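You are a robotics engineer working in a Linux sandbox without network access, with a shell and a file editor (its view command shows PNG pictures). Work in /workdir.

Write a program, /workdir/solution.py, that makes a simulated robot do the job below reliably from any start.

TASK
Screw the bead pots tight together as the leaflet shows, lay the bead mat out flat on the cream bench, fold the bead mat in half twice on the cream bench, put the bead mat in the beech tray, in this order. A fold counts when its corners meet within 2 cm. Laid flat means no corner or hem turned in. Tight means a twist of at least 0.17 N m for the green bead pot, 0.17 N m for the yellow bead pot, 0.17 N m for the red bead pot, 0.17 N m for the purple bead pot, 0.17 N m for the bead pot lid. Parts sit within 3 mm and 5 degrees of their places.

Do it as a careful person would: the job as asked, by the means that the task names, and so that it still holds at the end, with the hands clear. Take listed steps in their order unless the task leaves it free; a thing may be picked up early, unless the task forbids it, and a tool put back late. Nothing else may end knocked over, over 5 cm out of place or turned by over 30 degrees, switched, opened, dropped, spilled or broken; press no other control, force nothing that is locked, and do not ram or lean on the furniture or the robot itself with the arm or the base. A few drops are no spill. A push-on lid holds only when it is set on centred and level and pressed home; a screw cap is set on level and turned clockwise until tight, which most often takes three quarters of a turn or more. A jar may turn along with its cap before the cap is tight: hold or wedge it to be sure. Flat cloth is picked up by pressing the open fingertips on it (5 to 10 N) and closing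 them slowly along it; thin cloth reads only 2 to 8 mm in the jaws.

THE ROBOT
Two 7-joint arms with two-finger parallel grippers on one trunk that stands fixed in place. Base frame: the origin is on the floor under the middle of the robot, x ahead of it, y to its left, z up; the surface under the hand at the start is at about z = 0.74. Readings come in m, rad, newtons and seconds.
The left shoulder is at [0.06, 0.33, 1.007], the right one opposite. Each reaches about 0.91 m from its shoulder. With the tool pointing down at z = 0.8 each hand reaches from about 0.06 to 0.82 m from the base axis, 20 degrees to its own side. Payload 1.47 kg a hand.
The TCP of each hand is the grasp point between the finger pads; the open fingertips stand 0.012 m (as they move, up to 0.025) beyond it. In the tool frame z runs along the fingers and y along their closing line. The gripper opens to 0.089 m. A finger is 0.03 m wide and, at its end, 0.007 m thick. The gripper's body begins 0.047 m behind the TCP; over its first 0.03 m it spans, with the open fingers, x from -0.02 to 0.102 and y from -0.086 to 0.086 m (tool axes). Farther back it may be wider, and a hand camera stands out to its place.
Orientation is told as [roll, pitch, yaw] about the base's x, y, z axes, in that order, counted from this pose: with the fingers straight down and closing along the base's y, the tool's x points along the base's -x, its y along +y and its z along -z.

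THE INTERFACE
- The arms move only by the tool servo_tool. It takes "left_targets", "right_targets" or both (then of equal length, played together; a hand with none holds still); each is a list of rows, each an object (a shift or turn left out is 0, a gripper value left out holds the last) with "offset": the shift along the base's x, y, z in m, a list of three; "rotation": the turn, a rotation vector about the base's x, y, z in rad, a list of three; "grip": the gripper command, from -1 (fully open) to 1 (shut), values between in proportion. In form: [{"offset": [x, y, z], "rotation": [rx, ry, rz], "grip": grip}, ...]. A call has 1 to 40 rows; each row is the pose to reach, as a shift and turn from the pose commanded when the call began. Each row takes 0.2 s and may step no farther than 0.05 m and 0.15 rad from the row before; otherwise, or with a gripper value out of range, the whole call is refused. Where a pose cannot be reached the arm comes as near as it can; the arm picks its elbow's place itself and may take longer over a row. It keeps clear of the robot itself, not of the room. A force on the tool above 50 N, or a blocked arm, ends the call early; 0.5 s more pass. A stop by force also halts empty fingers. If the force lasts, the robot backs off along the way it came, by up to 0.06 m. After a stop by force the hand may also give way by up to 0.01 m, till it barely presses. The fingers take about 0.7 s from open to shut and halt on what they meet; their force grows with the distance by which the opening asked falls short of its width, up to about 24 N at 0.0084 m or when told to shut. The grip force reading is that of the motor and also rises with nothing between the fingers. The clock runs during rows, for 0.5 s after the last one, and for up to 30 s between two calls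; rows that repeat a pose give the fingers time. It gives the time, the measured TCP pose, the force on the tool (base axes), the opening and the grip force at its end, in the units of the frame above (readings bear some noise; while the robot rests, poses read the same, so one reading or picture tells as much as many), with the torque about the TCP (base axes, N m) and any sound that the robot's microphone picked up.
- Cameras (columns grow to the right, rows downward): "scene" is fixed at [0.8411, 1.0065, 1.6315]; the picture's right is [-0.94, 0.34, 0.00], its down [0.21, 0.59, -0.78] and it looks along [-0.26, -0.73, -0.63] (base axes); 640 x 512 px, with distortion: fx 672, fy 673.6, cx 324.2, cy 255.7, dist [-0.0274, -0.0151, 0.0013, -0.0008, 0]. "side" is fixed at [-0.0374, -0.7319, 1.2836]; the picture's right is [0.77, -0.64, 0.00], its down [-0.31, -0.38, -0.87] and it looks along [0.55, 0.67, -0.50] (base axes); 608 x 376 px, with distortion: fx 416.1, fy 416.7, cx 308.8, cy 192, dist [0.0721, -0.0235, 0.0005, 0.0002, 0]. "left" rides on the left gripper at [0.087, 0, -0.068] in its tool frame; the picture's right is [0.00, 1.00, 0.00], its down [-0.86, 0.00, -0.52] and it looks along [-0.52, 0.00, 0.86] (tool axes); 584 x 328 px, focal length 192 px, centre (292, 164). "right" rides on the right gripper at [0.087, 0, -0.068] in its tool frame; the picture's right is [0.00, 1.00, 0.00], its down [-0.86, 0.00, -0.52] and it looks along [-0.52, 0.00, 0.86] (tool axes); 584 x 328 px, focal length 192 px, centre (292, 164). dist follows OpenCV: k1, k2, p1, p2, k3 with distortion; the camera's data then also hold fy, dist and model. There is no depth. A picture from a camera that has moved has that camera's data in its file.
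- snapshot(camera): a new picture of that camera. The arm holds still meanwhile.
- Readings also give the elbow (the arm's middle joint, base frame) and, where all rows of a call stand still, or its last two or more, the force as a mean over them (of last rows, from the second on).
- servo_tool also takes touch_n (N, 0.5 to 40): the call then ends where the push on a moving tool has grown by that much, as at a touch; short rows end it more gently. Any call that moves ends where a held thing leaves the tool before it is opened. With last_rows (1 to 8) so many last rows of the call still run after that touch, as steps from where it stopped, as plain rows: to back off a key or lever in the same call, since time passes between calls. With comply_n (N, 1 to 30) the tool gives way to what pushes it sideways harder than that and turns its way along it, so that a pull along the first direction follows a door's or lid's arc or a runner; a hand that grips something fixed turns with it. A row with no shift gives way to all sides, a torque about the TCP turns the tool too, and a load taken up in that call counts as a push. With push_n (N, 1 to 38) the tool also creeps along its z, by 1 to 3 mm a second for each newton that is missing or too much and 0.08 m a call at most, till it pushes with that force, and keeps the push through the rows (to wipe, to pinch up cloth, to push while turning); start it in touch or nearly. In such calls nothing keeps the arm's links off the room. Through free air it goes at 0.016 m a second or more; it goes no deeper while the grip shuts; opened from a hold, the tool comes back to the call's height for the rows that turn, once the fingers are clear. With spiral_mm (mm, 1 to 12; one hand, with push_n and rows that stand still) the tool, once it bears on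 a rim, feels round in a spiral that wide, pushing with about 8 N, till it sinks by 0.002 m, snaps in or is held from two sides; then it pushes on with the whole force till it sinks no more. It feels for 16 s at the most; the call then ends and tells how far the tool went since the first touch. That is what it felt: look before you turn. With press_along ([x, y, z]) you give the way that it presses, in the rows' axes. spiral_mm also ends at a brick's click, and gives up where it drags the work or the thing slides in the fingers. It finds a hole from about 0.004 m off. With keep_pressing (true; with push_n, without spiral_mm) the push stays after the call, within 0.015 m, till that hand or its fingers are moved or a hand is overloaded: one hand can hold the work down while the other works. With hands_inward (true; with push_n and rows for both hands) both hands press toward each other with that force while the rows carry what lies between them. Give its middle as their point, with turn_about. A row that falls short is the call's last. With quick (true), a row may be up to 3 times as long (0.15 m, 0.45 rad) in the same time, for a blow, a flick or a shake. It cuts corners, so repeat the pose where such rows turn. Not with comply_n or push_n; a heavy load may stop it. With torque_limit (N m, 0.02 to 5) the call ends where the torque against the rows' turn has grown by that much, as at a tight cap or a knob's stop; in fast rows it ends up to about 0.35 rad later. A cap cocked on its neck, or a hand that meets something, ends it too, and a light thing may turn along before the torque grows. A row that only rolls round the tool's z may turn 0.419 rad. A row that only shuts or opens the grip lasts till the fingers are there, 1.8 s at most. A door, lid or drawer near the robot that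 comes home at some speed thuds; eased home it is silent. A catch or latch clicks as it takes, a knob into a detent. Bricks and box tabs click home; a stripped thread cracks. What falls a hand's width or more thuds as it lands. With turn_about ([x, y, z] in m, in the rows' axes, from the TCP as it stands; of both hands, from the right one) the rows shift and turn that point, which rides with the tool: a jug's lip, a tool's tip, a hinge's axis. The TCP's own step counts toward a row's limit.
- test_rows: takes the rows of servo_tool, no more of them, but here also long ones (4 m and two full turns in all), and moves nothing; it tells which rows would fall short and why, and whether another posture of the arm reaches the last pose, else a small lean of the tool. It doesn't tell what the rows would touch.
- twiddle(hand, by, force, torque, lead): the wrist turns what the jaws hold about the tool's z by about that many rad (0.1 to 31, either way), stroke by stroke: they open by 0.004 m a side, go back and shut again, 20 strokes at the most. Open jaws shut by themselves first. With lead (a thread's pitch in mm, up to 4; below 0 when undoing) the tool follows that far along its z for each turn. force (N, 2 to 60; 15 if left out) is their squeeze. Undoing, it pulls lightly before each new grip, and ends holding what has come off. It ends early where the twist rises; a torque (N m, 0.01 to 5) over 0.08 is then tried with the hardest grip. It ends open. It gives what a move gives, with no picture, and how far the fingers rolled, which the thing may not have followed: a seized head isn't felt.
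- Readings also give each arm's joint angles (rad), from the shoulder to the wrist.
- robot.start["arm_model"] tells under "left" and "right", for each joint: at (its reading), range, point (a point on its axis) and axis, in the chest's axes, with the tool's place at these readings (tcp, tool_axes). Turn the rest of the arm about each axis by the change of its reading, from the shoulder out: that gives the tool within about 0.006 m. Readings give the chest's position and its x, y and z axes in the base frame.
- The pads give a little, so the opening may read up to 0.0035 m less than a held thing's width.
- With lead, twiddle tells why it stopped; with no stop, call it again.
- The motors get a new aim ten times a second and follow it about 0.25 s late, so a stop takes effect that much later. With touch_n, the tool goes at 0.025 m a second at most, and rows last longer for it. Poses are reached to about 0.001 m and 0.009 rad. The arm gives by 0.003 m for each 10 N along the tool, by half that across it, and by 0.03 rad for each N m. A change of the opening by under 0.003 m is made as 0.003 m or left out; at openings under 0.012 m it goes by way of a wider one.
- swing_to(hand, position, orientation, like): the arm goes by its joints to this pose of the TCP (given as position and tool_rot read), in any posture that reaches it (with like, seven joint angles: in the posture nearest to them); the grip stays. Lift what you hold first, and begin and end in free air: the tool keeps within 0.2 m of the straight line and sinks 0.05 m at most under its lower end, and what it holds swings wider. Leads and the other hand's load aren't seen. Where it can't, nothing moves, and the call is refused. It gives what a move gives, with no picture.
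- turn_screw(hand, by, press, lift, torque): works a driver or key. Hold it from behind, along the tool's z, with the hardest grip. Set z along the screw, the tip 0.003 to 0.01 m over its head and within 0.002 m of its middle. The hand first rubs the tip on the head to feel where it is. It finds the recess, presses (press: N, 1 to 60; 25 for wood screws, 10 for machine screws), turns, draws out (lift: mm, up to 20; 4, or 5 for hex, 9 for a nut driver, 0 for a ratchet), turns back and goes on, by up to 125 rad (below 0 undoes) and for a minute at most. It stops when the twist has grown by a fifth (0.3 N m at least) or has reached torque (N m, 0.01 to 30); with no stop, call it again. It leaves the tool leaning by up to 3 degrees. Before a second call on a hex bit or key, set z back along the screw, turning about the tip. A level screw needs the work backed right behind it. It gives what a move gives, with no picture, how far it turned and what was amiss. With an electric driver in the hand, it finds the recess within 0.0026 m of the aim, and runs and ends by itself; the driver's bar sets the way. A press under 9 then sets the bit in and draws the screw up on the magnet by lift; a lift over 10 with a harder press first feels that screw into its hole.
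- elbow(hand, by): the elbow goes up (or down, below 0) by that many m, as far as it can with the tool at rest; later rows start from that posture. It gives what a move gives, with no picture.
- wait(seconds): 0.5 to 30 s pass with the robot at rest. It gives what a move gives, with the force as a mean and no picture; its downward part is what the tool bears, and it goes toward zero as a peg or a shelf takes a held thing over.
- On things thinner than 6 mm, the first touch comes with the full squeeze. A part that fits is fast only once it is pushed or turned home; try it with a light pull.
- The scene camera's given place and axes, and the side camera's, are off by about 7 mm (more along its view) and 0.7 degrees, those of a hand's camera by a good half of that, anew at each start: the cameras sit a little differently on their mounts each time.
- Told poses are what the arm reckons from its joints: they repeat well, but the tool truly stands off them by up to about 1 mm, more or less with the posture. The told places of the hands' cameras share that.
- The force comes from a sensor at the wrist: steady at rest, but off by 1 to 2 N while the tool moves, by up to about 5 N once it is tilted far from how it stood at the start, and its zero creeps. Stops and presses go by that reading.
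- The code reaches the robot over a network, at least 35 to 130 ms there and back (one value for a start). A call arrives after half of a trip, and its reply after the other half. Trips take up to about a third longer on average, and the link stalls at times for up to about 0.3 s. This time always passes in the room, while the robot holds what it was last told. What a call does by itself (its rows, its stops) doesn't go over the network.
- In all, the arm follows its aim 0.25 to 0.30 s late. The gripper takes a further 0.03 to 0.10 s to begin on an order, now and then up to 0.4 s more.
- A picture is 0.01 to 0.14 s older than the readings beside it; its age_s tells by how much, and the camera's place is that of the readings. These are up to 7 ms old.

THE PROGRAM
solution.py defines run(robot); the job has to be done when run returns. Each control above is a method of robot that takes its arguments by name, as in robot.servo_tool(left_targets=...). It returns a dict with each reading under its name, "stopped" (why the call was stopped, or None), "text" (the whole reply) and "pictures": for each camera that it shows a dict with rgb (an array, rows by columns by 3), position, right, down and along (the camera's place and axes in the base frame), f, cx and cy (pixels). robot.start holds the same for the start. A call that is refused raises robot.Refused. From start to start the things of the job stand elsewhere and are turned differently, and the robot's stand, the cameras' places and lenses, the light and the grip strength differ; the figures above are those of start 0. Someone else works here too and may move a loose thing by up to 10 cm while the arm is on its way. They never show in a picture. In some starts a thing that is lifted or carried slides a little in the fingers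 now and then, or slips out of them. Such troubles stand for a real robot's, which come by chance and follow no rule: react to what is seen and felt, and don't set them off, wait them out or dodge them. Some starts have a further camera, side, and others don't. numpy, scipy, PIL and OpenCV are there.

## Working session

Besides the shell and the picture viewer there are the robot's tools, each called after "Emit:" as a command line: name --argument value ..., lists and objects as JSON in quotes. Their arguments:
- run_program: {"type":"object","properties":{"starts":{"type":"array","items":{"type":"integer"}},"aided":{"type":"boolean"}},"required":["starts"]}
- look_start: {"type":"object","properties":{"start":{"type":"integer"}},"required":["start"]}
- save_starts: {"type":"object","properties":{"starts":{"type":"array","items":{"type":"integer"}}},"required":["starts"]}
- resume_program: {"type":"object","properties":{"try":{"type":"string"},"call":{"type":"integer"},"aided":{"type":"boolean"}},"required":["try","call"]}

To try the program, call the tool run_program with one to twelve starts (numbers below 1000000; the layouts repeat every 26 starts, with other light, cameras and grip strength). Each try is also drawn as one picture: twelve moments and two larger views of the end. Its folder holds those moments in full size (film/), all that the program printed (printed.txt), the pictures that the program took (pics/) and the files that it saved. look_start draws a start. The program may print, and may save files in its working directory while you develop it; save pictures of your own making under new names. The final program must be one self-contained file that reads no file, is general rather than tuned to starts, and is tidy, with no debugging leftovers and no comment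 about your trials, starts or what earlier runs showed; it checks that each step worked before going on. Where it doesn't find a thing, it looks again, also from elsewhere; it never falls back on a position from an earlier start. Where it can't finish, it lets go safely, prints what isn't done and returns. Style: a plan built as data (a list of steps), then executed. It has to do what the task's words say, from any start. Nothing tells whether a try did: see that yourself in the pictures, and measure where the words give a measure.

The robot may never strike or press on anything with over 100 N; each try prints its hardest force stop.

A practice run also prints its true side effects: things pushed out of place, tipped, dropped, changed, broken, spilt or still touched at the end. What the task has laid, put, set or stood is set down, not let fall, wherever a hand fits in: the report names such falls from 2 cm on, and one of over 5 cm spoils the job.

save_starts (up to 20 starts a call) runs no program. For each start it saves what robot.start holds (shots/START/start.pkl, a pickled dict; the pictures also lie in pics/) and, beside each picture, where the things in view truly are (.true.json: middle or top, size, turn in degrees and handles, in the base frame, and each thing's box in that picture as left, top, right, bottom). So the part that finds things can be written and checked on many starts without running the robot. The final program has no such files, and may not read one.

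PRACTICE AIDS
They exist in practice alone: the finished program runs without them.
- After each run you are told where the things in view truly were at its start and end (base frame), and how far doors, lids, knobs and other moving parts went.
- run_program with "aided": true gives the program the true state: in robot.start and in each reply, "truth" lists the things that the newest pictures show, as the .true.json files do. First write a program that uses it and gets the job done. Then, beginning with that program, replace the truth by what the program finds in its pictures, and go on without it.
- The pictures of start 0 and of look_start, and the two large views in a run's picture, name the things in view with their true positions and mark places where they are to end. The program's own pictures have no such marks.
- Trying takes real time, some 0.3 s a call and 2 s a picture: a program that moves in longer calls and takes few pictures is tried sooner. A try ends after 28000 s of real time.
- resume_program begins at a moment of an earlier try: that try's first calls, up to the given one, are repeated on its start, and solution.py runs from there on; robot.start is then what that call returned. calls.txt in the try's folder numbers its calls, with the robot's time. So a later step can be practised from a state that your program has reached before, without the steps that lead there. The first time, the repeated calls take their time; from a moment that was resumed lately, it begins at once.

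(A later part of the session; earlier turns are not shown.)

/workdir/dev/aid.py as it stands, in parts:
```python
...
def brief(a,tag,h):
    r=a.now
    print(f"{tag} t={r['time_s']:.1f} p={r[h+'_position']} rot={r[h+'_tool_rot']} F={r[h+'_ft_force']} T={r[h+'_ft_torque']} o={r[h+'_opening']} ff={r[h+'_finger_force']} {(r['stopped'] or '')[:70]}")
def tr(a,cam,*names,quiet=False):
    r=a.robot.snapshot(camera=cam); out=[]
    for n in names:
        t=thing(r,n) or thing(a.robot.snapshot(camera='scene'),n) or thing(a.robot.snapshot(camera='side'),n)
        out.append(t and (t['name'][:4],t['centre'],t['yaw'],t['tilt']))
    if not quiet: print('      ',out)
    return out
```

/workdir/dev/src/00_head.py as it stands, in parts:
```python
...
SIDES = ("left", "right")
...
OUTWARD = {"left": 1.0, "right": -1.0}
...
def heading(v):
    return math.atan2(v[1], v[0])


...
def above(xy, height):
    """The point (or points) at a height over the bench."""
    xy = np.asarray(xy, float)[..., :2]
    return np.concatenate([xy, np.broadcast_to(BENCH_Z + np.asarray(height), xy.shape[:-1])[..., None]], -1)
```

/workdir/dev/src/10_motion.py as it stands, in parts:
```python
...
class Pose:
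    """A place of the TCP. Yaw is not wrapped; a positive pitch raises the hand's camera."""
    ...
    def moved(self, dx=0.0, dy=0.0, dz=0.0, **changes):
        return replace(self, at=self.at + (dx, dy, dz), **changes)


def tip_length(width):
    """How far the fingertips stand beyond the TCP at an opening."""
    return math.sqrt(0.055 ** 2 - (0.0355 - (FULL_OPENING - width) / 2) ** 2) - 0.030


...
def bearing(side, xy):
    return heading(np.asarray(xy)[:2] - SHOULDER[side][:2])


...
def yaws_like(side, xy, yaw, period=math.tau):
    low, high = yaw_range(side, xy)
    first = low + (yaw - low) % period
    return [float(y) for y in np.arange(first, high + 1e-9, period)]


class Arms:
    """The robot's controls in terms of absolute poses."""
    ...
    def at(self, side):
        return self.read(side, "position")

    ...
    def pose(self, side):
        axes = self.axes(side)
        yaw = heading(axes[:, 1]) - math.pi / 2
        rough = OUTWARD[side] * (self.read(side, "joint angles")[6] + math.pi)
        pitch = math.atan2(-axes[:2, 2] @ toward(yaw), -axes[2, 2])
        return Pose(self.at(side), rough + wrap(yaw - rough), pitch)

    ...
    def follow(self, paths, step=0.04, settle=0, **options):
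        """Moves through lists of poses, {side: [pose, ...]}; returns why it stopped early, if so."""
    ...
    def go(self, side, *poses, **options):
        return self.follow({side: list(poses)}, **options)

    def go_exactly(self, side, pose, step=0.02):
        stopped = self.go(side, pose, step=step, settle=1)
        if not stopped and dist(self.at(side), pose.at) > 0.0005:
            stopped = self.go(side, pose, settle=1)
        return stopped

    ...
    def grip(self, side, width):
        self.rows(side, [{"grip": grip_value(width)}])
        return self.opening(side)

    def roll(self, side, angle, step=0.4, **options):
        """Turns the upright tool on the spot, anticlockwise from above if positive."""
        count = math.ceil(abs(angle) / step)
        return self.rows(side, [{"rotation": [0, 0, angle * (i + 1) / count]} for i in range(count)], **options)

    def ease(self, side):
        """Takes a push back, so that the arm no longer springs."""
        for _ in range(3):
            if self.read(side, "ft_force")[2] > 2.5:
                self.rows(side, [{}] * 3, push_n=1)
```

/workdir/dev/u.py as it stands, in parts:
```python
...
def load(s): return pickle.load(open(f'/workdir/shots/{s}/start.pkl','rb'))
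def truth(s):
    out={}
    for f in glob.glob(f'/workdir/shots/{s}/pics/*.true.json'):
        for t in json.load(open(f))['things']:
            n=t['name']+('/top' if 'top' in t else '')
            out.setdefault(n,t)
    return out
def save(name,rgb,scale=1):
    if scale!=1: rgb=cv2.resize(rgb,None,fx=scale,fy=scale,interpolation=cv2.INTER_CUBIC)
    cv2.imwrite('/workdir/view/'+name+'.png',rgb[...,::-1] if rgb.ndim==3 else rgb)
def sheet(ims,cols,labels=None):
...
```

View /workdir/view/a.png

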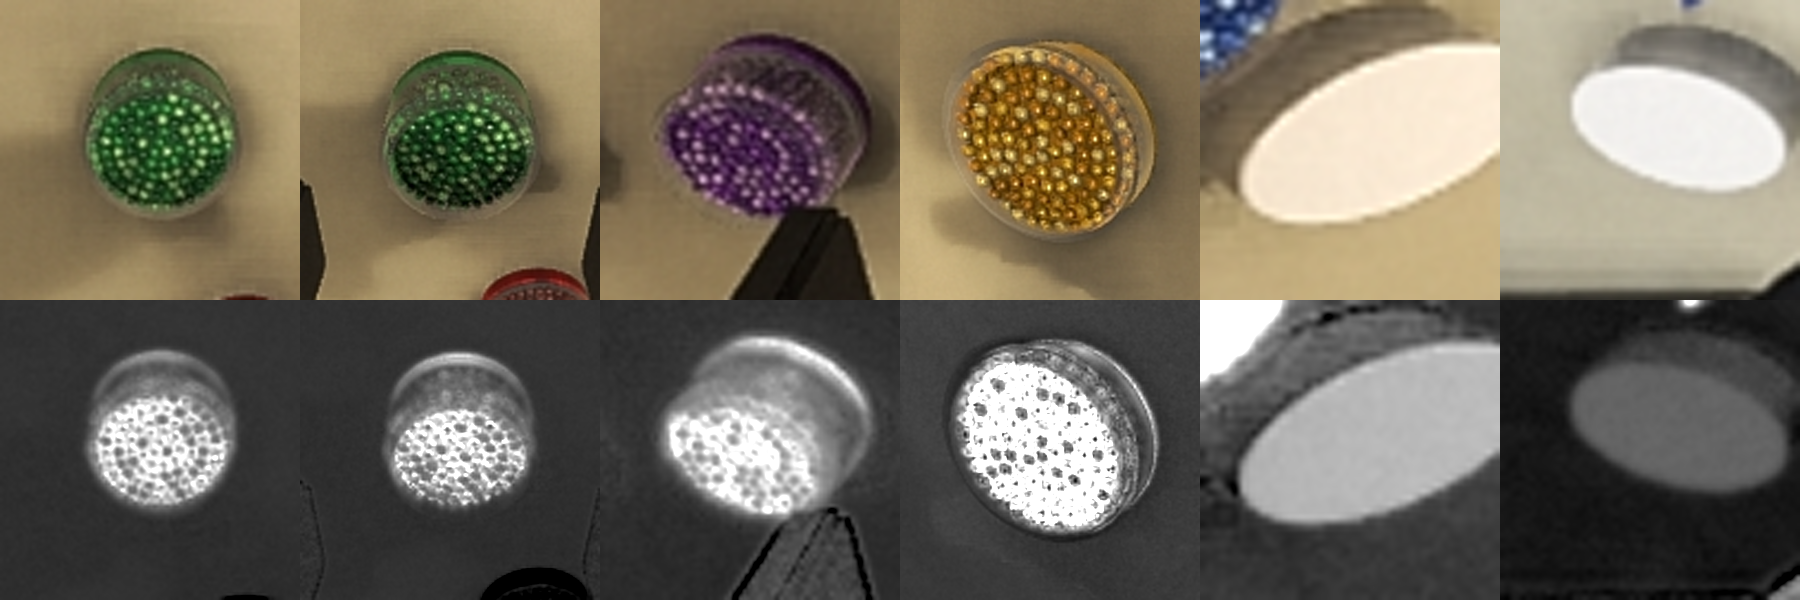

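```bash
cd /workdir; ls; ls dev dev/src runs; cat dev/src/*.py; cat dev/u.py dev/aid.py dev/build.py dev/sh.py
```

```text
dev
pics
runs
shots
solution.py
start0
view
dev:
a.py
aid.py
base0.py
build.py
exp.py
sh.py
src
u.py

dev/src:
00_head.py
10_motion.py

runs:
003_start5
004_start11
005_start11
006_start22
007_start5
008_start5
"""Screw the bead pots into a tower, lay the bead mat flat, fold it twice, put it in the tray."""
import math
from dataclasses import dataclass, replace

import cv2
import numpy as np
from scipy import ndimage, optimize
from scipy.spatial.transform import Rotation

BENCH_Z = 0.74
SIDES = ("left", "right")
SHOULDER = {"left": np.array([0.06, 0.33, 1.007]), "right": np.array([0.06, -0.33, 1.007])}
OUTWARD = {"left": 1.0, "right": -1.0}
FULL_OPENING = 0.0888


class Trouble(Exception):
    """A step could not be finished."""


def unit(v):
    v = np.asarray(v, float)
    return v / max(np.linalg.norm(v), 1e-9)


def dist(a, b):
    return float(np.linalg.norm(np.asarray(a, float) - np.asarray(b, float)))


def heading(v):
    return math.atan2(v[1], v[0])


def toward(angle):
    return np.array([math.cos(angle), math.sin(angle)])


def wrap(angle):
    return (angle + math.pi) % math.tau - math.pi


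def above(xy, height):
    """The point (or points) at a height over the bench."""
    xy = np.asarray(xy, float)[..., :2]
    return np.concatenate([xy, np.broadcast_to(BENCH_Z + np.asarray(height), xy.shape[:-1])[..., None]], -1)


# ---------------------------------------------------------------- moving the arms

TOOL_DOWN = np.diag([-1.0, 1.0, -1.0])


@dataclass(frozen=True)
class Pose:
    """A place of the TCP. Yaw is not wrapped; a positive pitch raises the hand's camera."""
    at: np.ndarray
    yaw: float
    pitch: float = 0.0
    width: float = None

    @property
    def axes(self):
        return Rotation.from_euler("yz", [self.pitch, self.yaw]).as_matrix() @ TOOL_DOWN

    def moved(self, dx=0.0, dy=0.0, dz=0.0, **changes):
        return replace(self, at=self.at + (dx, dy, dz), **changes)


def tip_length(width):
    """How far the fingertips stand beyond the TCP at an opening."""
    return math.sqrt(0.055 ** 2 - (0.0355 - (FULL_OPENING - width) / 2) ** 2) - 0.030


def grip_value(width):
    return float(np.clip(1 - 2 * width / FULL_OPENING, -1, 1))


def spare_reach(side, pose):
    """How much the arm could still stretch at a pose."""
    along = pose.axes[:, 2]
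    out = pose.at - 0.247 * along - SHOULDER[side]
    across = out - (out @ along) * along
    return 0.645 - np.linalg.norm(out - 0.076 * unit(across))


def bearing(side, xy):
    return heading(np.asarray(xy)[:2] - SHOULDER[side][:2])


def yaw_range(side, xy):
    """The yaws that the wrist takes with ease over a place, lowest first."""
    ahead = bearing(side, xy)
    ends = ahead + OUTWARD[side] * np.array([0.0, 5.5])
    return float(ends.min()), float(ends.max())


def yaws_like(side, xy, yaw, period=math.tau):
    low, high = yaw_range(side, xy)
    first = low + (yaw - low) % period
    return [float(y) for y in np.arange(first, high + 1e-9, period)]


class Arms:
    """The robot's controls in terms of absolute poses."""

    def __init__(self, robot):
        self.robot = robot
        self.now = robot.start

    def call(self, control, **arguments):
        self.now = getattr(self.robot, control)(**arguments)
        return self.now["stopped"]

    def read(self, side, name):
        return np.array(self.now[f"{side}_{name}"], float)

    def at(self, side):
        return self.read(side, "position")

    def opening(self, side):
        return float(self.read(side, "opening"))

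    def axes(self, side):
        return Rotation.from_euler("xyz", self.read(side, "tool_rot")).as_matrix() @ TOOL_DOWN

    def pose(self, side):
        axes = self.axes(side)
        yaw = heading(axes[:, 1]) - math.pi / 2
        rough = OUTWARD[side] * (self.read(side, "joint angles")[6] + math.pi)
        pitch = math.atan2(-axes[:2, 2] @ toward(yaw), -axes[2, 2])
        return Pose(self.at(side), rough + wrap(yaw - rough), pitch)

    def sampled(self, paths, step):
        """The paths of one or both hands, cut into rows of equal count."""
        last = {side: replace(self.pose(side), width=self.opening(side)) for side in paths}
        rows = {side: [] for side in paths}
        for leg in zip(*paths.values()):
            goals = dict(zip(paths, leg))
            count = max(max(1, math.ceil(dist(g.at, last[s].at) / step),
                            math.ceil(math.hypot(g.yaw - last[s].yaw, g.pitch - last[s].pitch) / 0.135))
                        for s, g in goals.items())
            for side, goal in goals.items():
                a = last[side]
                rows[side] += [Pose(a.at + t * (goal.at - a.at), a.yaw + t * (goal.yaw - a.yaw),
                                    a.pitch + t * (goal.pitch - a.pitch), goal.width)
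                               for t in np.arange(1, count + 1) / count]
                last[side] = goal
        return rows

    def follow(self, paths, step=0.04, settle=0, **options):
        """Moves through lists of poses, {side: [pose, ...]}; returns why it stopped early, if so."""
        rows = {side: poses + poses[-1:] * settle for side, poses in self.sampled(paths, step).items()}
        origin = {side: (self.at(side), self.axes(side)) for side in rows}
        while any(rows.values()):
            count = min(self.rows_in_call(poses, origin[side][1]) for side, poses in rows.items())
            targets = {f"{side}_targets": [self.row(pose, *origin[side]) for pose in poses[:count]]
                       for side, poses in rows.items()}
            stopped = self.call("servo_tool", **targets, **options)
            if stopped:
                return stopped
            origin = {side: (poses[count - 1].at, poses[count - 1].axes) for side, poses in rows.items()}
            rows = {side: poses[count:] for side, poses in rows.items()}
        return None

    @staticmethod
    def rows_in_call(poses, axes):
        turns = [Rotation.from_matrix(pose.axes @ axes.T).magnitude() for pose in poses[:40]]
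        return next((i for i, turn in enumerate(turns) if turn > 2.95), len(turns))

    @staticmethod
    def row(pose, at, axes):
        row = {"offset": (pose.at - at).tolist(),
               "rotation": Rotation.from_matrix(pose.axes @ axes.T).as_rotvec().tolist()}
        if pose.width is not None:
            row["grip"] = grip_value(pose.width)
        return row

    def go(self, side, *poses, **options):
        return self.follow({side: list(poses)}, **options)

    def go_exactly(self, side, pose, step=0.02):
        stopped = self.go(side, pose, step=step, settle=1)
        if not stopped and dist(self.at(side), pose.at) > 0.0005:
            stopped = self.go(side, pose, settle=1)
        return stopped

    def rows(self, side, rows, **options):
        return self.call("servo_tool", **{f"{side}_targets": rows}, **options)

    def grip(self, side, width):
        self.rows(side, [{"grip": grip_value(width)}])
        return self.opening(side)

    def roll(self, side, angle, step=0.4, **options):
        """Turns the upright tool on the spot, anticlockwise from above if positive."""
        count = math.ceil(abs(angle) / step)
        return self.rows(side, [{"rotation": [0, 0, angle * (i + 1) / count]} for i in range(count)], **options)

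    def ease(self, side):
        """Takes a push back, so that the arm no longer springs."""
        for _ in range(3):
            if self.read(side, "ft_force")[2] > 2.5:
                self.rows(side, [{}] * 3, push_n=1)


import pickle, json, numpy as np, cv2, glob, os
def load(s): return pickle.load(open(f'/workdir/shots/{s}/start.pkl','rb'))
def truth(s):
    out={}
    for f in glob.glob(f'/workdir/shots/{s}/pics/*.true.json'):
        for t in json.load(open(f))['things']:
            n=t['name']+('/top' if 'top' in t else '')
            out.setdefault(n,t)
    return out
def save(name,rgb,scale=1):
    if scale!=1: rgb=cv2.resize(rgb,None,fx=scale,fy=scale,interpolation=cv2.INTER_CUBIC)
    cv2.imwrite('/workdir/view/'+name+'.png',rgb[...,::-1] if rgb.ndim==3 else rgb)
def sheet(ims,cols,labels=None):
    h=max(i.shape[0] for i in ims); w=max(i.shape[1] for i in ims)
    rows=(len(ims)+cols-1)//cols
    o=np.zeros((rows*h,cols*w,3),np.uint8)
    for k,i in enumerate(ims):
        if i.ndim==2: i=np.dstack([i]*3)
        r,c=divmod(k,cols); o[r*h:r*h+i.shape[0],c*w:c*w+i.shape[1]]=i
        if labels is not None: cv2.putText(o,str(labels[k]),(c*w+4,r*h+16),0,0.55,(255,255,0),2)
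    return o
def proj(p,P):
    d=np.array(P,float)-p['position']; z=d@p['along']
    x=(d@p['right'])/z; y=(d@p['down'])/z
    if 'dist' in p:
        k1,k2,p1,p2,k3=p['dist']; r=x*x+y*y; s=1+k1*r+k2*r*r+k3*r**3
        x,y=x*s+2*p1*x*y+p2*(r+2*x*x),y*s+p1*(r+2*y*y)+2*p2*x*y
    return np.stack([p['cx']+p['f']*x,p['cy']+p.get('fy',p['f'])*y],-1)
def loadpic(f):
    f=f[:-4] if f.endswith('.png') else f
    p=json.load(open(f+'.json'))
    for k in('position','right','down','along','dist'):
        if k in p: p[k]=np.array(p[k])
    p['rgb']=np.ascontiguousarray(cv2.imread(f+'.png')[...,::-1]); return p
def thing(r,name):
    for t in r.get('truth',[]):
        if t['name']==name and 'centre' in t: return t
def brief(a,tag,h):
    r=a.now
    print(f"{tag} t={r['time_s']:.1f} p={r[h+'_position']} rot={r[h+'_tool_rot']} F={r[h+'_ft_force']} T={r[h+'_ft_torque']} o={r[h+'_opening']} ff={r[h+'_finger_force']} {(r['stopped'] or '')[:70]}")
def tr(a,cam,*names,quiet=False):
    r=a.robot.snapshot(camera=cam); out=[]
    for n in names:
        t=thing(r,n) or thing(a.robot.snapshot(camera='scene'),n) or thing(a.robot.snapshot(camera='side'),n)
        out.append(t and (t['name'][:4],t['centre'],t['yaw'],t['tilt']))
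    if not quiet: print('      ',out)
    return out
import sys,glob
src=''.join(open(f).read() for f in sorted(glob.glob('/workdir/dev/src/*.py')))
src=src.rstrip()+'\n'
for f in sys.argv[1:]: src+='\n\n'+open(f).read()
open('/workdir/solution.py','w').write(src)
compile(src,'solution.py','exec')
import sys
from u import *
# usage: sh.py run cols scale name...   -> view/s.png
run=sys.argv[1]; cols=int(sys.argv[2]); sc=float(sys.argv[3])
d=glob.glob(f'/workdir/runs/{run}*')[0]
fs=[]
for a in sys.argv[4:]: fs+=sorted(glob.glob(f'{d}/{a}.png')) or sorted(glob.glob(f'{d}/pics/{a}*.png'))
ims=[cv2.resize(cv2.imread(f)[...,::-1],None,fx=sc,fy=sc,interpolation=cv2.INTER_CUBIC if sc>1 else cv2.INTER_AREA) for f in fs]
save('s',sheet(ims,cols,[os.path.basename(f)[:-4] for f in fs]))
```

View /workdir/start0/pics/000_scene.png

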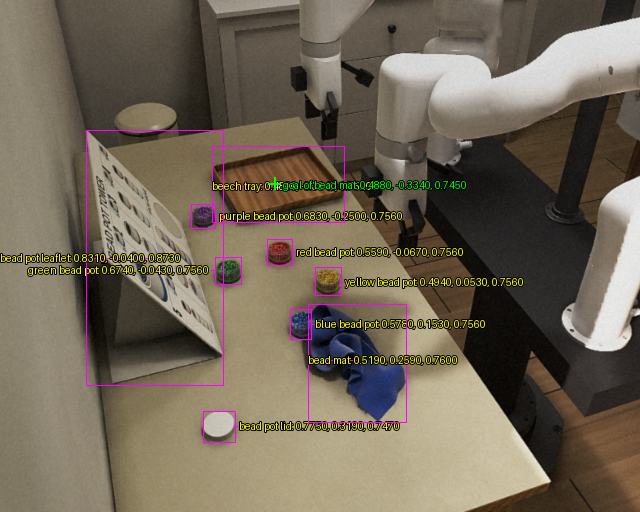

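```bash
cd /workdir; cat dev/exp.py; cat runs/006_start22/printed.txt | head -60; python3 - <<'E'
import sys; sys.path.insert(0,'dev')
from u import *
for s in range(26):
    t=truth(s)
    m=t['bead mat']; b=t['cream bench/top']; tr=t['beech tray/top']; lf=t.get('bead pot leaflet')
    print(s,'bench',np.round(b['top'],2)[:2] if 'top' in b else b,'mat',np.round(m['centre'],2)[:2],'tray',np.round(tr['top'],2)[:2],'leaf',lf and np.round(lf['centre'],2)[:2], [ (n[:1]+n[5:6],tuple(float(v) for v in np.round(t[n]['centre'],2)[:2])) for n in ['blue bead pot','bead pot lid'] if n in t])
E
```

```text
def run(robot):
    a=Arms(robot)
    G=np.array(thing(robot.start,'green bead pot')['centre']); Bl=np.array(thing(robot.start,'blue bead pot')['centre'])
    h='left'; N=('green bead pot','blue bead pot')
    a.follow({'left':[Pose(np.array([.45,.15,.95]),1.5)],'right':[Pose(np.array([.35,-.4,1.]),0)]})
    z=tip_length(.05)+.008
    for k in range(3):
        a.go(h,Pose(above(G,.09),2.,0,.07))
        a.go_exactly(h,Pose(above(G,z),2.))
        a.grip(h,0); brief(a,'shut',h)
        a.go(h,Pose(above(G,z+.045),2.),Pose(above(Bl,z+.045),4.8),step=.02); brief(a,'carried',h)
        t=tr(a,h,*N); G=np.array(t[0][1])
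        if a.opening(h)>.04: break
        a.go(h,a.pose(h).moved(dz=.04))
    a.go_exactly(h,Pose(above(Bl,z+.036),4.8)); tr(a,h,*N)
    a.go(h,Pose(above(Bl,z+.02),4.8),step=.002,touch_n=3); brief(a,'touch',h); tr(a,h,*N)
    a.roll(h,-4.5,.3,push_n=10,torque_limit=.15); brief(a,'turn',h); tr(a,h,*N)
    a.ease(h); brief(a,'ease',h)
    a.grip(h,.064); brief(a,'open',h)
    a.roll(h,3.6); brief(a,'back',h)
    a.grip(h,0); brief(a,'shut',h)
    for k in range(4):
        a.roll(h,-.4,.14,push_n=15); brief(a,'turn15',h); tr(a,h,*N)
    for p in (25,32,38):
        a.rows(h,[{}]*4,push_n=p); brief(a,f'press{p}',h)
        a.roll(h,-.3,.08,push_n=p); brief(a,f'turn{p}',h); tr(a,h,*N)
    for k in range(6):
        a.roll(h,.06,.03,push_n=38); brief(a,f'undo',h); tr(a,h,*N)
    a.ease(h); brief(a,'ease',h)
over t=2.4 wall=2 left p=[0.3975, 0.3414, 0.8305] rot=[0.0, 0.0, 0.0] F=[0.1, 0.0, 0.2] T=[-0.01, 0.01, 0.0] open=0.0499 ff=0.0 stopped=None pics=[]
    {'centre': [0.373, 0.22, 0.755], 'corners': [[0.364, 0.098, 0.753], [0.453, 0.164, 0.754], [0.402, 0.361, 0.742], [0.317, 0.306, 0.741]], 'top_z': 0.786, 'own_corners': [[0.402, 0.361, 0.742], [0.403, 0.237, 0.742], [0.378, 0.174, 0.778], [0.469, 0.24, 0.741]], 'lies_open': 0.31}
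low t=4.0 wall=5 left p=[0.3984, 0.3419, 0.7743] rot=[0.0, -0.002, 0.0] F=[0.1, 0.0, 0.1] T=[-0.01, 0.0, 0.0] open=0.0499 ff=0.0 stopped=None pics=[]
touch t=5.6 wall=7 left p=[0.3992, 0.3415, 0.7648] rot=[-0.002, -0.003, 0.0] F=[-0.2, 0.1, 2.5] T=[-0.07, -0.02, -0.01] open=0.0499 ff=0.2 stopped=stopped in row 5 (left hand): the force on the tool changed by as much as was asked; the commanded pose now lies on the row's line, as far along as the tool got pics=[]
    {'centre': [0.374, 0.221, 0.754], 'corners': [[0.364, 0.098, 0.753], [0.465, 0.193, 0.772], [0.406, 0.363, 0.742], [0.318, 0.307, 0.741]], 'top_z': 0.786, 'own_corners': [[0.406, 0.363, 0.742], [0.405, 0.238, 0.741], [0.378, 0.174, 0.777], [0.47, 0.241, 0.741]], 'lies_open': 0.32}
pinch t=11.5 wall=21 left p=[0.3997, 0.3413, 0.7664] rot=[-0.005, 0.003, -0.002] F=[-0.9, 0.6, 6.3] T=[-0.05, -0.01, -0.01] open=0.0023 ff=26.2 stopped=None pics=[]
    {'centre': [0.377, 0.225, 0.753], 'corners': [[0.448, 0.136, 0.754], [0.485, 0.265, 0.741], [0.332, 0.325, 0.741], [0.362, 0.098, 0.752]], 'top_z': 0.786, 'own_corners': [[0.409, 0.342, 0.741], [0.405, 0.238, 0.745], [0.379, 0.173, 0.778], [0.485, 0.265, 0.741]], 'lies_open': 0.35}
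lift t=13.2 wall=25 left p=[0.3973, 0.3415, 0.8297] rot=[0.003, 0.002, -0.001] F=[-0.3, 0.1, -0.3] T=[-0.03, -0.04, -0.01] open=0.0023 ff=25.6 stopped=None pics=[]
    {'centre': [0.378, 0.227, 0.759], 'corners': [[0.448, 0.136, 0.754], [0.486, 0.267, 0.741], [0.363, 0.35, 0.811], [0.362, 0.097, 0.752]], 'top_z': 0.818, 'own_corners': [[0.407, 0.342, 0.804], [0.405, 0.238, 0.744], [0.378, 0.173, 0.779], [0.486, 0.267, 0.741]], 'lies_open': 0.34}
lift t=15.5 wall=31 left p=[0.3717, 0.2699, 1.0005] rot=[0.004, -0.003, 0.005] F=[-0.1, 0.1, -0.4] T=[-0.02, -0.01, -0.02] open=0.0023 ff=25.4 stopped=None pics=[]
    {'centre': [0.356, 0.23, 0.813], 'corners': [[0.34, 0.122, 0.761], [0.39, 0.121, 0.744], [0.393, 0.334, 0.76], [0.335, 0.294, 0.788]], 'top_z': 0.989, 'own_corners': [[0.382, 0.271, 0.975], [0.406, 0.256, 0.741], [0.36, 0.176, 0.782], [0.393, 0.334, 0.76]], 'lies_open': 0.19}
    {'centre': [0.356, 0.23, 0.813], 'corners': [[0.34, 0.122, 0.761], [0.39, 0.121, 0.744], [0.392, 0.337, 0.76], [0.335, 0.294, 0.788]], 'top_z': 0.989, 'own_corners': [[0.382, 0.271, 0.975], [0.406, 0.256, 0.741], [0.36, 0.176, 0.782], [0.392, 0.337, 0.76]], 'lies_open': 0.19}
lift t=18.1 wall=36 left p=[0.3736, 0.2699, 1.1994] rot=[-0.002, 0.002, -0.003] F=[0.0, 0.1, -0.3] T=[-0.02, -0.01, 0.0] open=0.0023 ff=26.0 stopped=None pics=[]
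    {'centre': [0.354, 0.268, 0.988], 'corners': [[0.313, 0.177, 0.853], [0.404, 0.213, 0.87], [0.348, 0.335, 0.955], [0.267, 0.309, 0.892]], 'top_z': 1.188, 'own_corners': [[0.384, 0.27, 1.174], [0.267, 0.309, 0.892], [0.313, 0.177, 0.853], [0.387, 0.3, 0.952]], 'lies_open': 0.14}
    {'centre': [0.356, 0.267, 0.988], 'corners': [[0.31, 0.18, 0.852], [0.403, 0.209, 0.871], [0.351, 0.335, 0.955], [0.274, 0.295, 0.888]], 'top_z': 1.188, 'own_corners': [[0.384, 0.27, 1.174], [0.274, 0.295, 0.888], [0.31, 0.18, 0.852], [0.391, 0.302, 0.952]], 'lies_open': 0.14}
    {'centre': [0.358, 0.264, 0.988], 'corners': [[0.307, 0.183, 0.852], [0.402, 0.203, 0.872], [0.368, 0.325, 0.955], [0.285, 0.273, 0.884]], 'top_z': 1.188, 'own_corners': [[0.384, 0.27, 1.174], [0.285, 0.273, 0.884], [0.307, 0.183, 0.852], [0.394, 0.301, 0.953]], 'lies_open': 0.14}
    {'centre': [0.36, 0.261, 0.988], 'corners': [[0.304, 0.186, 0.852], [0.4, 0.197, 0.873], [0.396, 0.301, 0.953], [0.339, 0.325, 0.949]], 'top_z': 1.188, 'own_corners': [[0.384, 0.27, 1.174], [0.298, 0.252, 0.881], [0.304, 0.186, 0.852], [0.396, 0.301, 0.953]], 'lies_open': 0.13}
wait t=20.9 wall=43 left p=[0.3735, 0.2698, 1.1992] rot=[0.0, 0.0, -0.003] F=[-0.1, -0.1, -0.4] T=[0.01, -0.03, 0.0] open=0.0023 ff=26.2 stopped=None pics=[]
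    {'centre': [0.357, 0.26, 0.988], 'corners': [[0.304, 0.179, 0.853], [0.399, 0.198, 0.873], [0.365, 0.322, 0.954], [0.334, 0.324, 0.949]], 'top_z': 1.188, 'own_corners': [[0.384, 0.27, 1.174], [0.289, 0.25, 0.883], [0.304, 0.179, 0.853], [0.392, 0.301, 0.952]], 'lies_open': 0.14}
look t=23.9 wall=50 right p=[0.3686, -0.1007, 0.9601] rot=[0.157, -0.75, 1.188] F=[-0.3, 0.1, -0.2] T=[-0.01, -0.05, -0.03] open=0.0888 ff=0.0 stopped=None pics=[]
    {'centre': [0.357, 0.261, 0.988], 'corners': [[0.312, 0.173, 0.853], [0.405, 0.202, 0.872], [0.365, 0.323, 0.954], [0.333, 0.326, 0.949]], 'top_z': 1.188, 'own_corners': [[0.384, 0.271, 1.174], [0.287, 0.251, 0.884], [0.312, 0.173, 0.853], [0.391, 0.3, 0.952]], 'lies_open': 0.14}
lift t=25.4 wall=55 left p=[0.3728, 0.2704, 1.2799] rot=[-0.002, 0.0, -0.003] F=[-0.1, 0.0, -0.5] T=[0.0, -0.04, 0.0] open=0.0023 ff=26.6 stopped=None pics=[]
    {'centre': [0.355, 0.261, 1.068], 'corners': [[0.311, 0.172, 0.934], [0.403, 0.202, 0.953], [0.363, 0.323, 1.034], [0.283, 0.253, 0.965]], 'top_z': 1.269, 'own_corners': [[0.383, 0.271, 1.255], [0.283, 0.253, 0.965], [0.311, 0.172, 0.934], [0.389, 0.299, 1.032]], 'lies_open': 0.14}
    {'centre': [0.355, 0.261, 1.068], 'corners': [[0.311, 0.171, 0.935], [0.403, 0.202, 0.953], [0.363, 0.322, 1.034], [0.283, 0.254, 0.965]], 'top_z': 1.268, 'own_corners': [[0.383, 0.271, 1.254], [0.283, 0.254, 0.965], [0.311, 0.171, 0.935], [0.39, 0.3, 1.032]], 'lies_open': 0.14}
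    {'centre': [0.355, 0.261, 1.068], 'corners': [[0.311, 0.172, 0.934], [0.403, 0.202, 0.953], [0.364, 0.322, 1.034], [0.284, 0.253, 0.965]], 'top_z': 1.268, 'own_corners': [[0.383, 0.271, 1.254], [0.284, 0.253, 0.965], [0.311, 0.172, 0.934], [0.39, 0.299, 1.032]], 'lies_open': 0.14}
    {'centre': [0.355, 0.261, 1.068], 'corners': [[0.311, 0.172, 0.934], [0.403, 0.202, 0.953], [0.365, 0.322, 1.034], [0.284, 0.253, 0.965]], 'top_z': 1.268, 'own_corners': [[0.383, 0.271, 1.254], [0.284, 0.253, 0.965], [0.311, 0.172, 0.934], [0.39, 0.299, 1.033]], 'lies_open': 0.14}
0 bench [ 0.64 -0.04] mat [0.52 0.26] tray [ 0.49 -0.33] leaf [ 0.83 -0.04] [('bb', (0.58, 0.15)), ('bp', (0.78, 0.32))]
1 bench [ 0.69 -0.14] mat [0.5  0.12] tray [ 0.56 -0.38] leaf None [('bb', (0.68, 0.04)), ('bp', (0.68, 0.23))]
2 bench [ 0.69 -0.09] mat [0.48 0.21] tray [ 0.6  -0.34] leaf None [('bb', (0.67, 0.11)), ('bp', (0.89, 0.18))]
3 bench [ 0.69 -0.19] mat [0.48 0.05] tray [ 0.64 -0.58] leaf None [('bb', (0.59, -0.08)), ('bp', (0.71, 0.16))]
4 bench [ 0.69 -0.04] mat [0.5  0.25] tray [ 0.59 -0.39] leaf None [('bb', (0.57, 0.01)), ('bp', (0.77, 0.32))]
5 bench [ 0.69 -0.04] mat [0.5  0.26] tray [ 0.54 -0.4 ] leaf None [('bb', (0.64, 0.15)), ('bp', (0.68, 0.24))]
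6 bench [ 0.59 -0.04] mat [0.41 0.3 ] tray [ 0.52 -0.37] leaf [ 0.78 -0.04] [('bb', (0.62, 0.02)), ('bp', (0.51, 0.07))]
7 bench [ 0.54 -0.19] mat [0.34 0.11] tray [ 0.44 -0.53] leaf [ 0.73 -0.17] [('bb', (0.53, -0.16)), ('bp', (0.52, 0.12))]
8 bench [ 0.59 -0.04] mat [0.5  0.23] tray [ 0.44 -0.41] leaf [ 0.78 -0.04] [('bb', (0.59, -0.11)), ('bp', (0.55, -0.02))]
9 bench [ 0.54 -0.19] mat [0.38 0.09] tray [ 0.43 -0.57] leaf [ 0.72 -0.22] [('bb', (0.42, -0.18)), ('bp', (0.52, 0.06))]
10 bench [ 0.64 -0.09] mat [0.42 0.15] tray [ 0.61 -0.44] leaf None [('bb', (0.64, -0.11)), ('bp', (0.56, 0.09))]
11 bench [ 0.59 -0.04] mat [0.47 0.31] tray [ 0.48 -0.38] leaf [ 0.78 -0.04] [('bb', (0.63, -0.04)), ('bp', (0.62, 0.24))]
12 bench [ 0.69 -0.04] mat [0.48 0.24] tray [ 0.66 -0.43] leaf None [('bb', (0.65, 0.03)), ('bp', (0.86, 0.27))]
13 bench [ 0.69 -0.14] mat [0.51 0.16] tray [ 0.62 -0.51] leaf None [('bb', (0.74, -0.09)), ('bp', (0.65, 0.04))]
14 bench [ 0.59 -0.04] mat [0.43 0.28] tray [ 0.44 -0.37] leaf None [('bb', (0.62, 0.19)), ('bp', (0.55, 0.29))]
15 bench [ 0.64 -0.19] mat [0.4  0.07] tray [ 0.6  -0.55] leaf None [('bb', (0.54, -0.03)), ('bp', (0.63, 0.02))]
16 bench [ 0.64 -0.09] mat [0.42 0.18] tray [ 0.61 -0.48] leaf None [('bb', (0.66, -0.14)), ('bp', (0.56, 0.27))]
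17 bench [ 0.59 -0.14] mat [0.41 0.08] tray [ 0.55 -0.53] leaf [ 0.78 -0.14] [('bb', (0.62, 0.13)), ('bp', (0.6, 0.2))]
18 bench [0.54 0.41] mat [0.36 0.72] tray [0.48 0.02] leaf [0.73 0.41] [('bb', (0.52, 0.71)), ('bp', (0.61, 0.7))]
19 bench [ 0.59 -0.04] mat [0.47 0.23] tray [ 0.46 -0.41] leaf [ 0.78 -0.04] [('bb', (0.46, -0.17)), ('bp', (0.76, 0.26))]
20 bench [ 0.59 -0.14] mat [0.41 0.18] tray [ 0.47 -0.5 ] leaf None [('bb', (0.55, -0.22)), ('bp', (0.71, 0.14))]
21 bench [ 0.54 -0.19] mat [0.35 0.12] tray [ 0.52 -0.58] leaf [ 0.73 -0.2 ] [('bb', (0.66, 0.07)), ('bp', (0.57, 0.18))]
22 bench [ 0.54 -0.09] mat [0.37 0.22] tray [ 0.42 -0.39] leaf [ 0.73 -0.08] [('bb', (0.56, -0.06)), ('bp', (0.54, 0.14))]
23 bench [ 0.69 -0.04] mat [0.52 0.27] tray [ 0.59 -0.41] leaf None [('bb', (0.55, -0.06)), ('bp', (0.7, 0.23))]
24 bench [ 0.59 -0.04] mat [0.37 0.28] tray [ 0.43 -0.36] leaf [ 0.78 -0.06] [('bb', (0.56, 0.2)), ('bp', (0.65, 0.23))]
25 bench [ 0.59 -0.09] mat [0.39 0.12] tray [ 0.45 -0.44] leaf [ 0.76 -0.16] [('bb', (0.42, -0.1)), ('bp', (0.58, 0.19))]
```

```bash
cd /workdir; python3 - <<'E'
import sys; sys.path.insert(0,'dev')
from u import *
ims=[]
col={'blue bead pot':(40,80,255),'green bead pot':(0,200,0),'yellow bead pot':(230,220,0),'red bead pot':(255,0,0),'purple bead pot':(170,0,220),'bead pot lid':(255,255,255)}
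S=190
def P(p): return (int((0.95-p[1])*S*1.0)-0,int((1.05-p[0])*S))
for s in range(26):
    t=truth(s); r=load(s)
    im=np.zeros((int(1.05*S),int(1.8*S),3),np.uint8)+30
    b=t['cream bench/top']['top']
    cv2.rectangle(im,P((b[0]-.3,b[1]-.61)),P((b[0]+.3,b[1]+.61)),(120,115,90),-1)
    cv2.rectangle(im,P((b[0]+.09,b[1]-.21)),P((b[0]+.28,b[1]+.21)),(160,160,160),-1)
    tr=t['beech tray/top']; a=np.radians(tr.get('yaw',90)); R=np.array([[np.cos(a),-np.sin(a)],[np.sin(a),np.cos(a)]])
    sz=tr['size']
    cv2.fillPoly(im,[np.array([P(np.array(tr['top'][:2])+R@(np.array(sz[:2])/2*c)) for c in [(1,1),(1,-1),(-1,-1),(-1,1)]])],(150,90,40))
    cv2.fillPoly(im,[np.array([P(c) for c in t['bead mat']['corners']])],(20,30,140))
    for n,c in col.items():
        if n in t: cv2.circle(im,P(t[n]['centre']),int(.025*S),c,-1)
    for y in(.33,-.33): cv2.circle(im,P((.06,y)),int(.725*S),(0,255,255),1); cv2.circle(im,P((.06,y)),3,(0,255,255),-1)
    for h in('left','right'): cv2.drawMarker(im,P(r[h+'_position']),(255,0,255),0,8,1)
    ims.append(im)
save('s',sheet(ims,5,range(26)),0.9)
print(tr)
E
```

```text
{'name': 'beech tray', 'top': [0.446, -0.437, 0.745], 'size': [0.22, 0.25], 'yaw': -97.0}
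```

View /workdir/view/s.png

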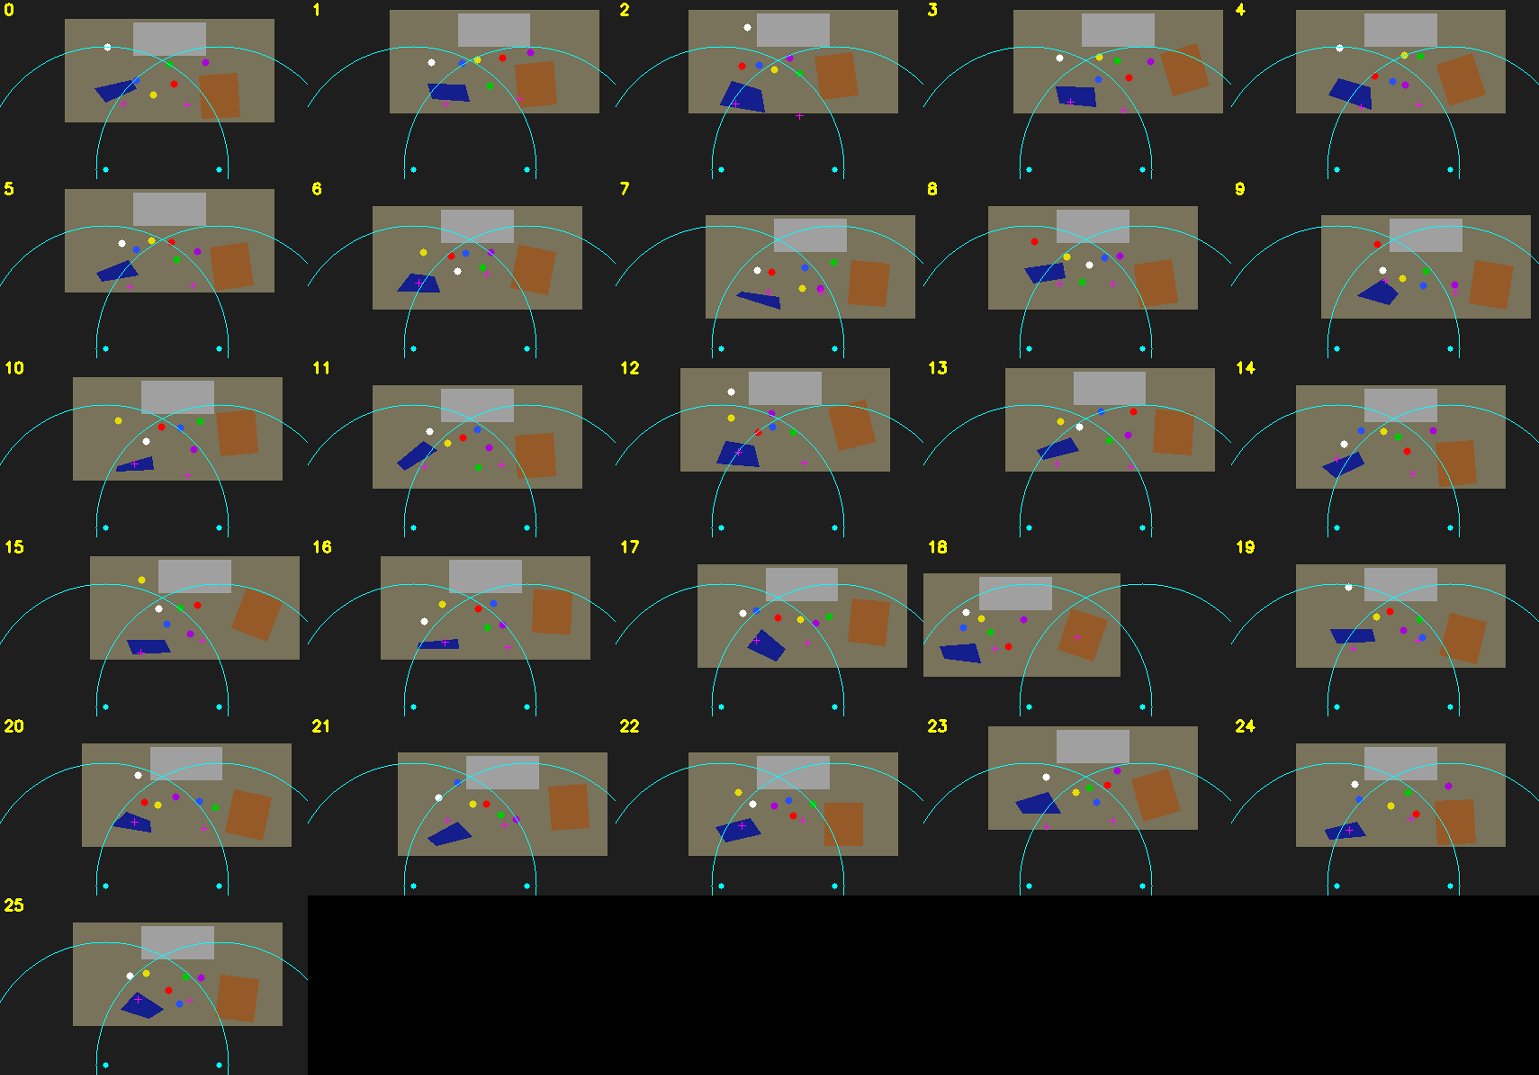

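```bash
cd /workdir; cat > dev/exp.py <<'E'
ORDER=['green bead pot','yellow bead pot','red bead pot','purple bead pot','bead pot lid']
def allthings(robot):
    out={}
    for cam in('scene','side'):
        for t in robot.snapshot(camera=cam).get('truth',[]):
            if 'centre' in t: out[t['name']]=t
    return out
def run(robot):
    a=Arms(robot)
    T={t['name']:np.array(t['centre']) for t in robot.start['truth'] if 'centre' in t}
    print({k:v.tolist() for k,v in T.items()})
    park={'left':Pose(np.array([.33,.36,1.0]),1.0),'right':Pose(np.array([.33,-.4,1.]),-1.0)}
    a.follow({s:[park[s]] for s in SIDES})
    S=T['blue bead pot'][:2]
    z=tip_length(.05)+.008
    last=None
    for k,n in enumerate(ORDER):
        P=T[n][:2]; h='left' if P[1]>-.1 or k==4 else 'right'
        if last and last!=h: a.go(last,a.pose(last).moved(dz=.06),park[last])
        last=h
        zz=z if k<4 else tip_length(.05)+.003
        high=.026*(k+1)+.025+zz
        y1=bearing(h,S)+OUTWARD[h]*2.75+2.6
        y0=yaws_like(h,P,heading(P-S)+0.0)[0] if yaws_like(h,P,heading(P-S)) else y1
        a.go(h,Pose(above(P,high+.03),y0,0,.07))
        a.go_exactly(h,Pose(above(P,zz),y0),.04)
        a.grip(h,0)
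        foot=.026*k+.029
        a.go(h,Pose(above(P,high),y0),Pose(above(S,high),y1),step=.03)
        a.go_exactly(h,Pose(above(S,zz+foot+.006),y1))
        a.go(h,Pose(above(S,zz+foot-.008),y1),step=.002,touch_n=3); brief(a,n+' touch',h)
        a.roll(h,-4.5,.4,push_n=10,torque_limit=.15); brief(a,'turn',h)
        a.ease(h); a.grip(h,.064); a.roll(h,3.0); a.grip(h,0)
        a.roll(h,-2.4,.3,push_n=12,torque_limit=.15); brief(a,'turn2',h)
        a.ease(h); a.grip(h,.07)
        a.go(h,a.pose(h).moved(dz=.05))
        t=allthings(robot); print([(q[:3],t[q]['centre'],t[q]['yaw']) for q in ['blue bead pot']+ORDER[:k+1] if q in t])
        S=np.array(t[n]['centre'][:2]) if n in t else a.at(h)[:2]
    robot.wait(seconds=.5)
E
python3 dev/build.py dev/aid.py dev/exp.py
```

```text
(no output)
```

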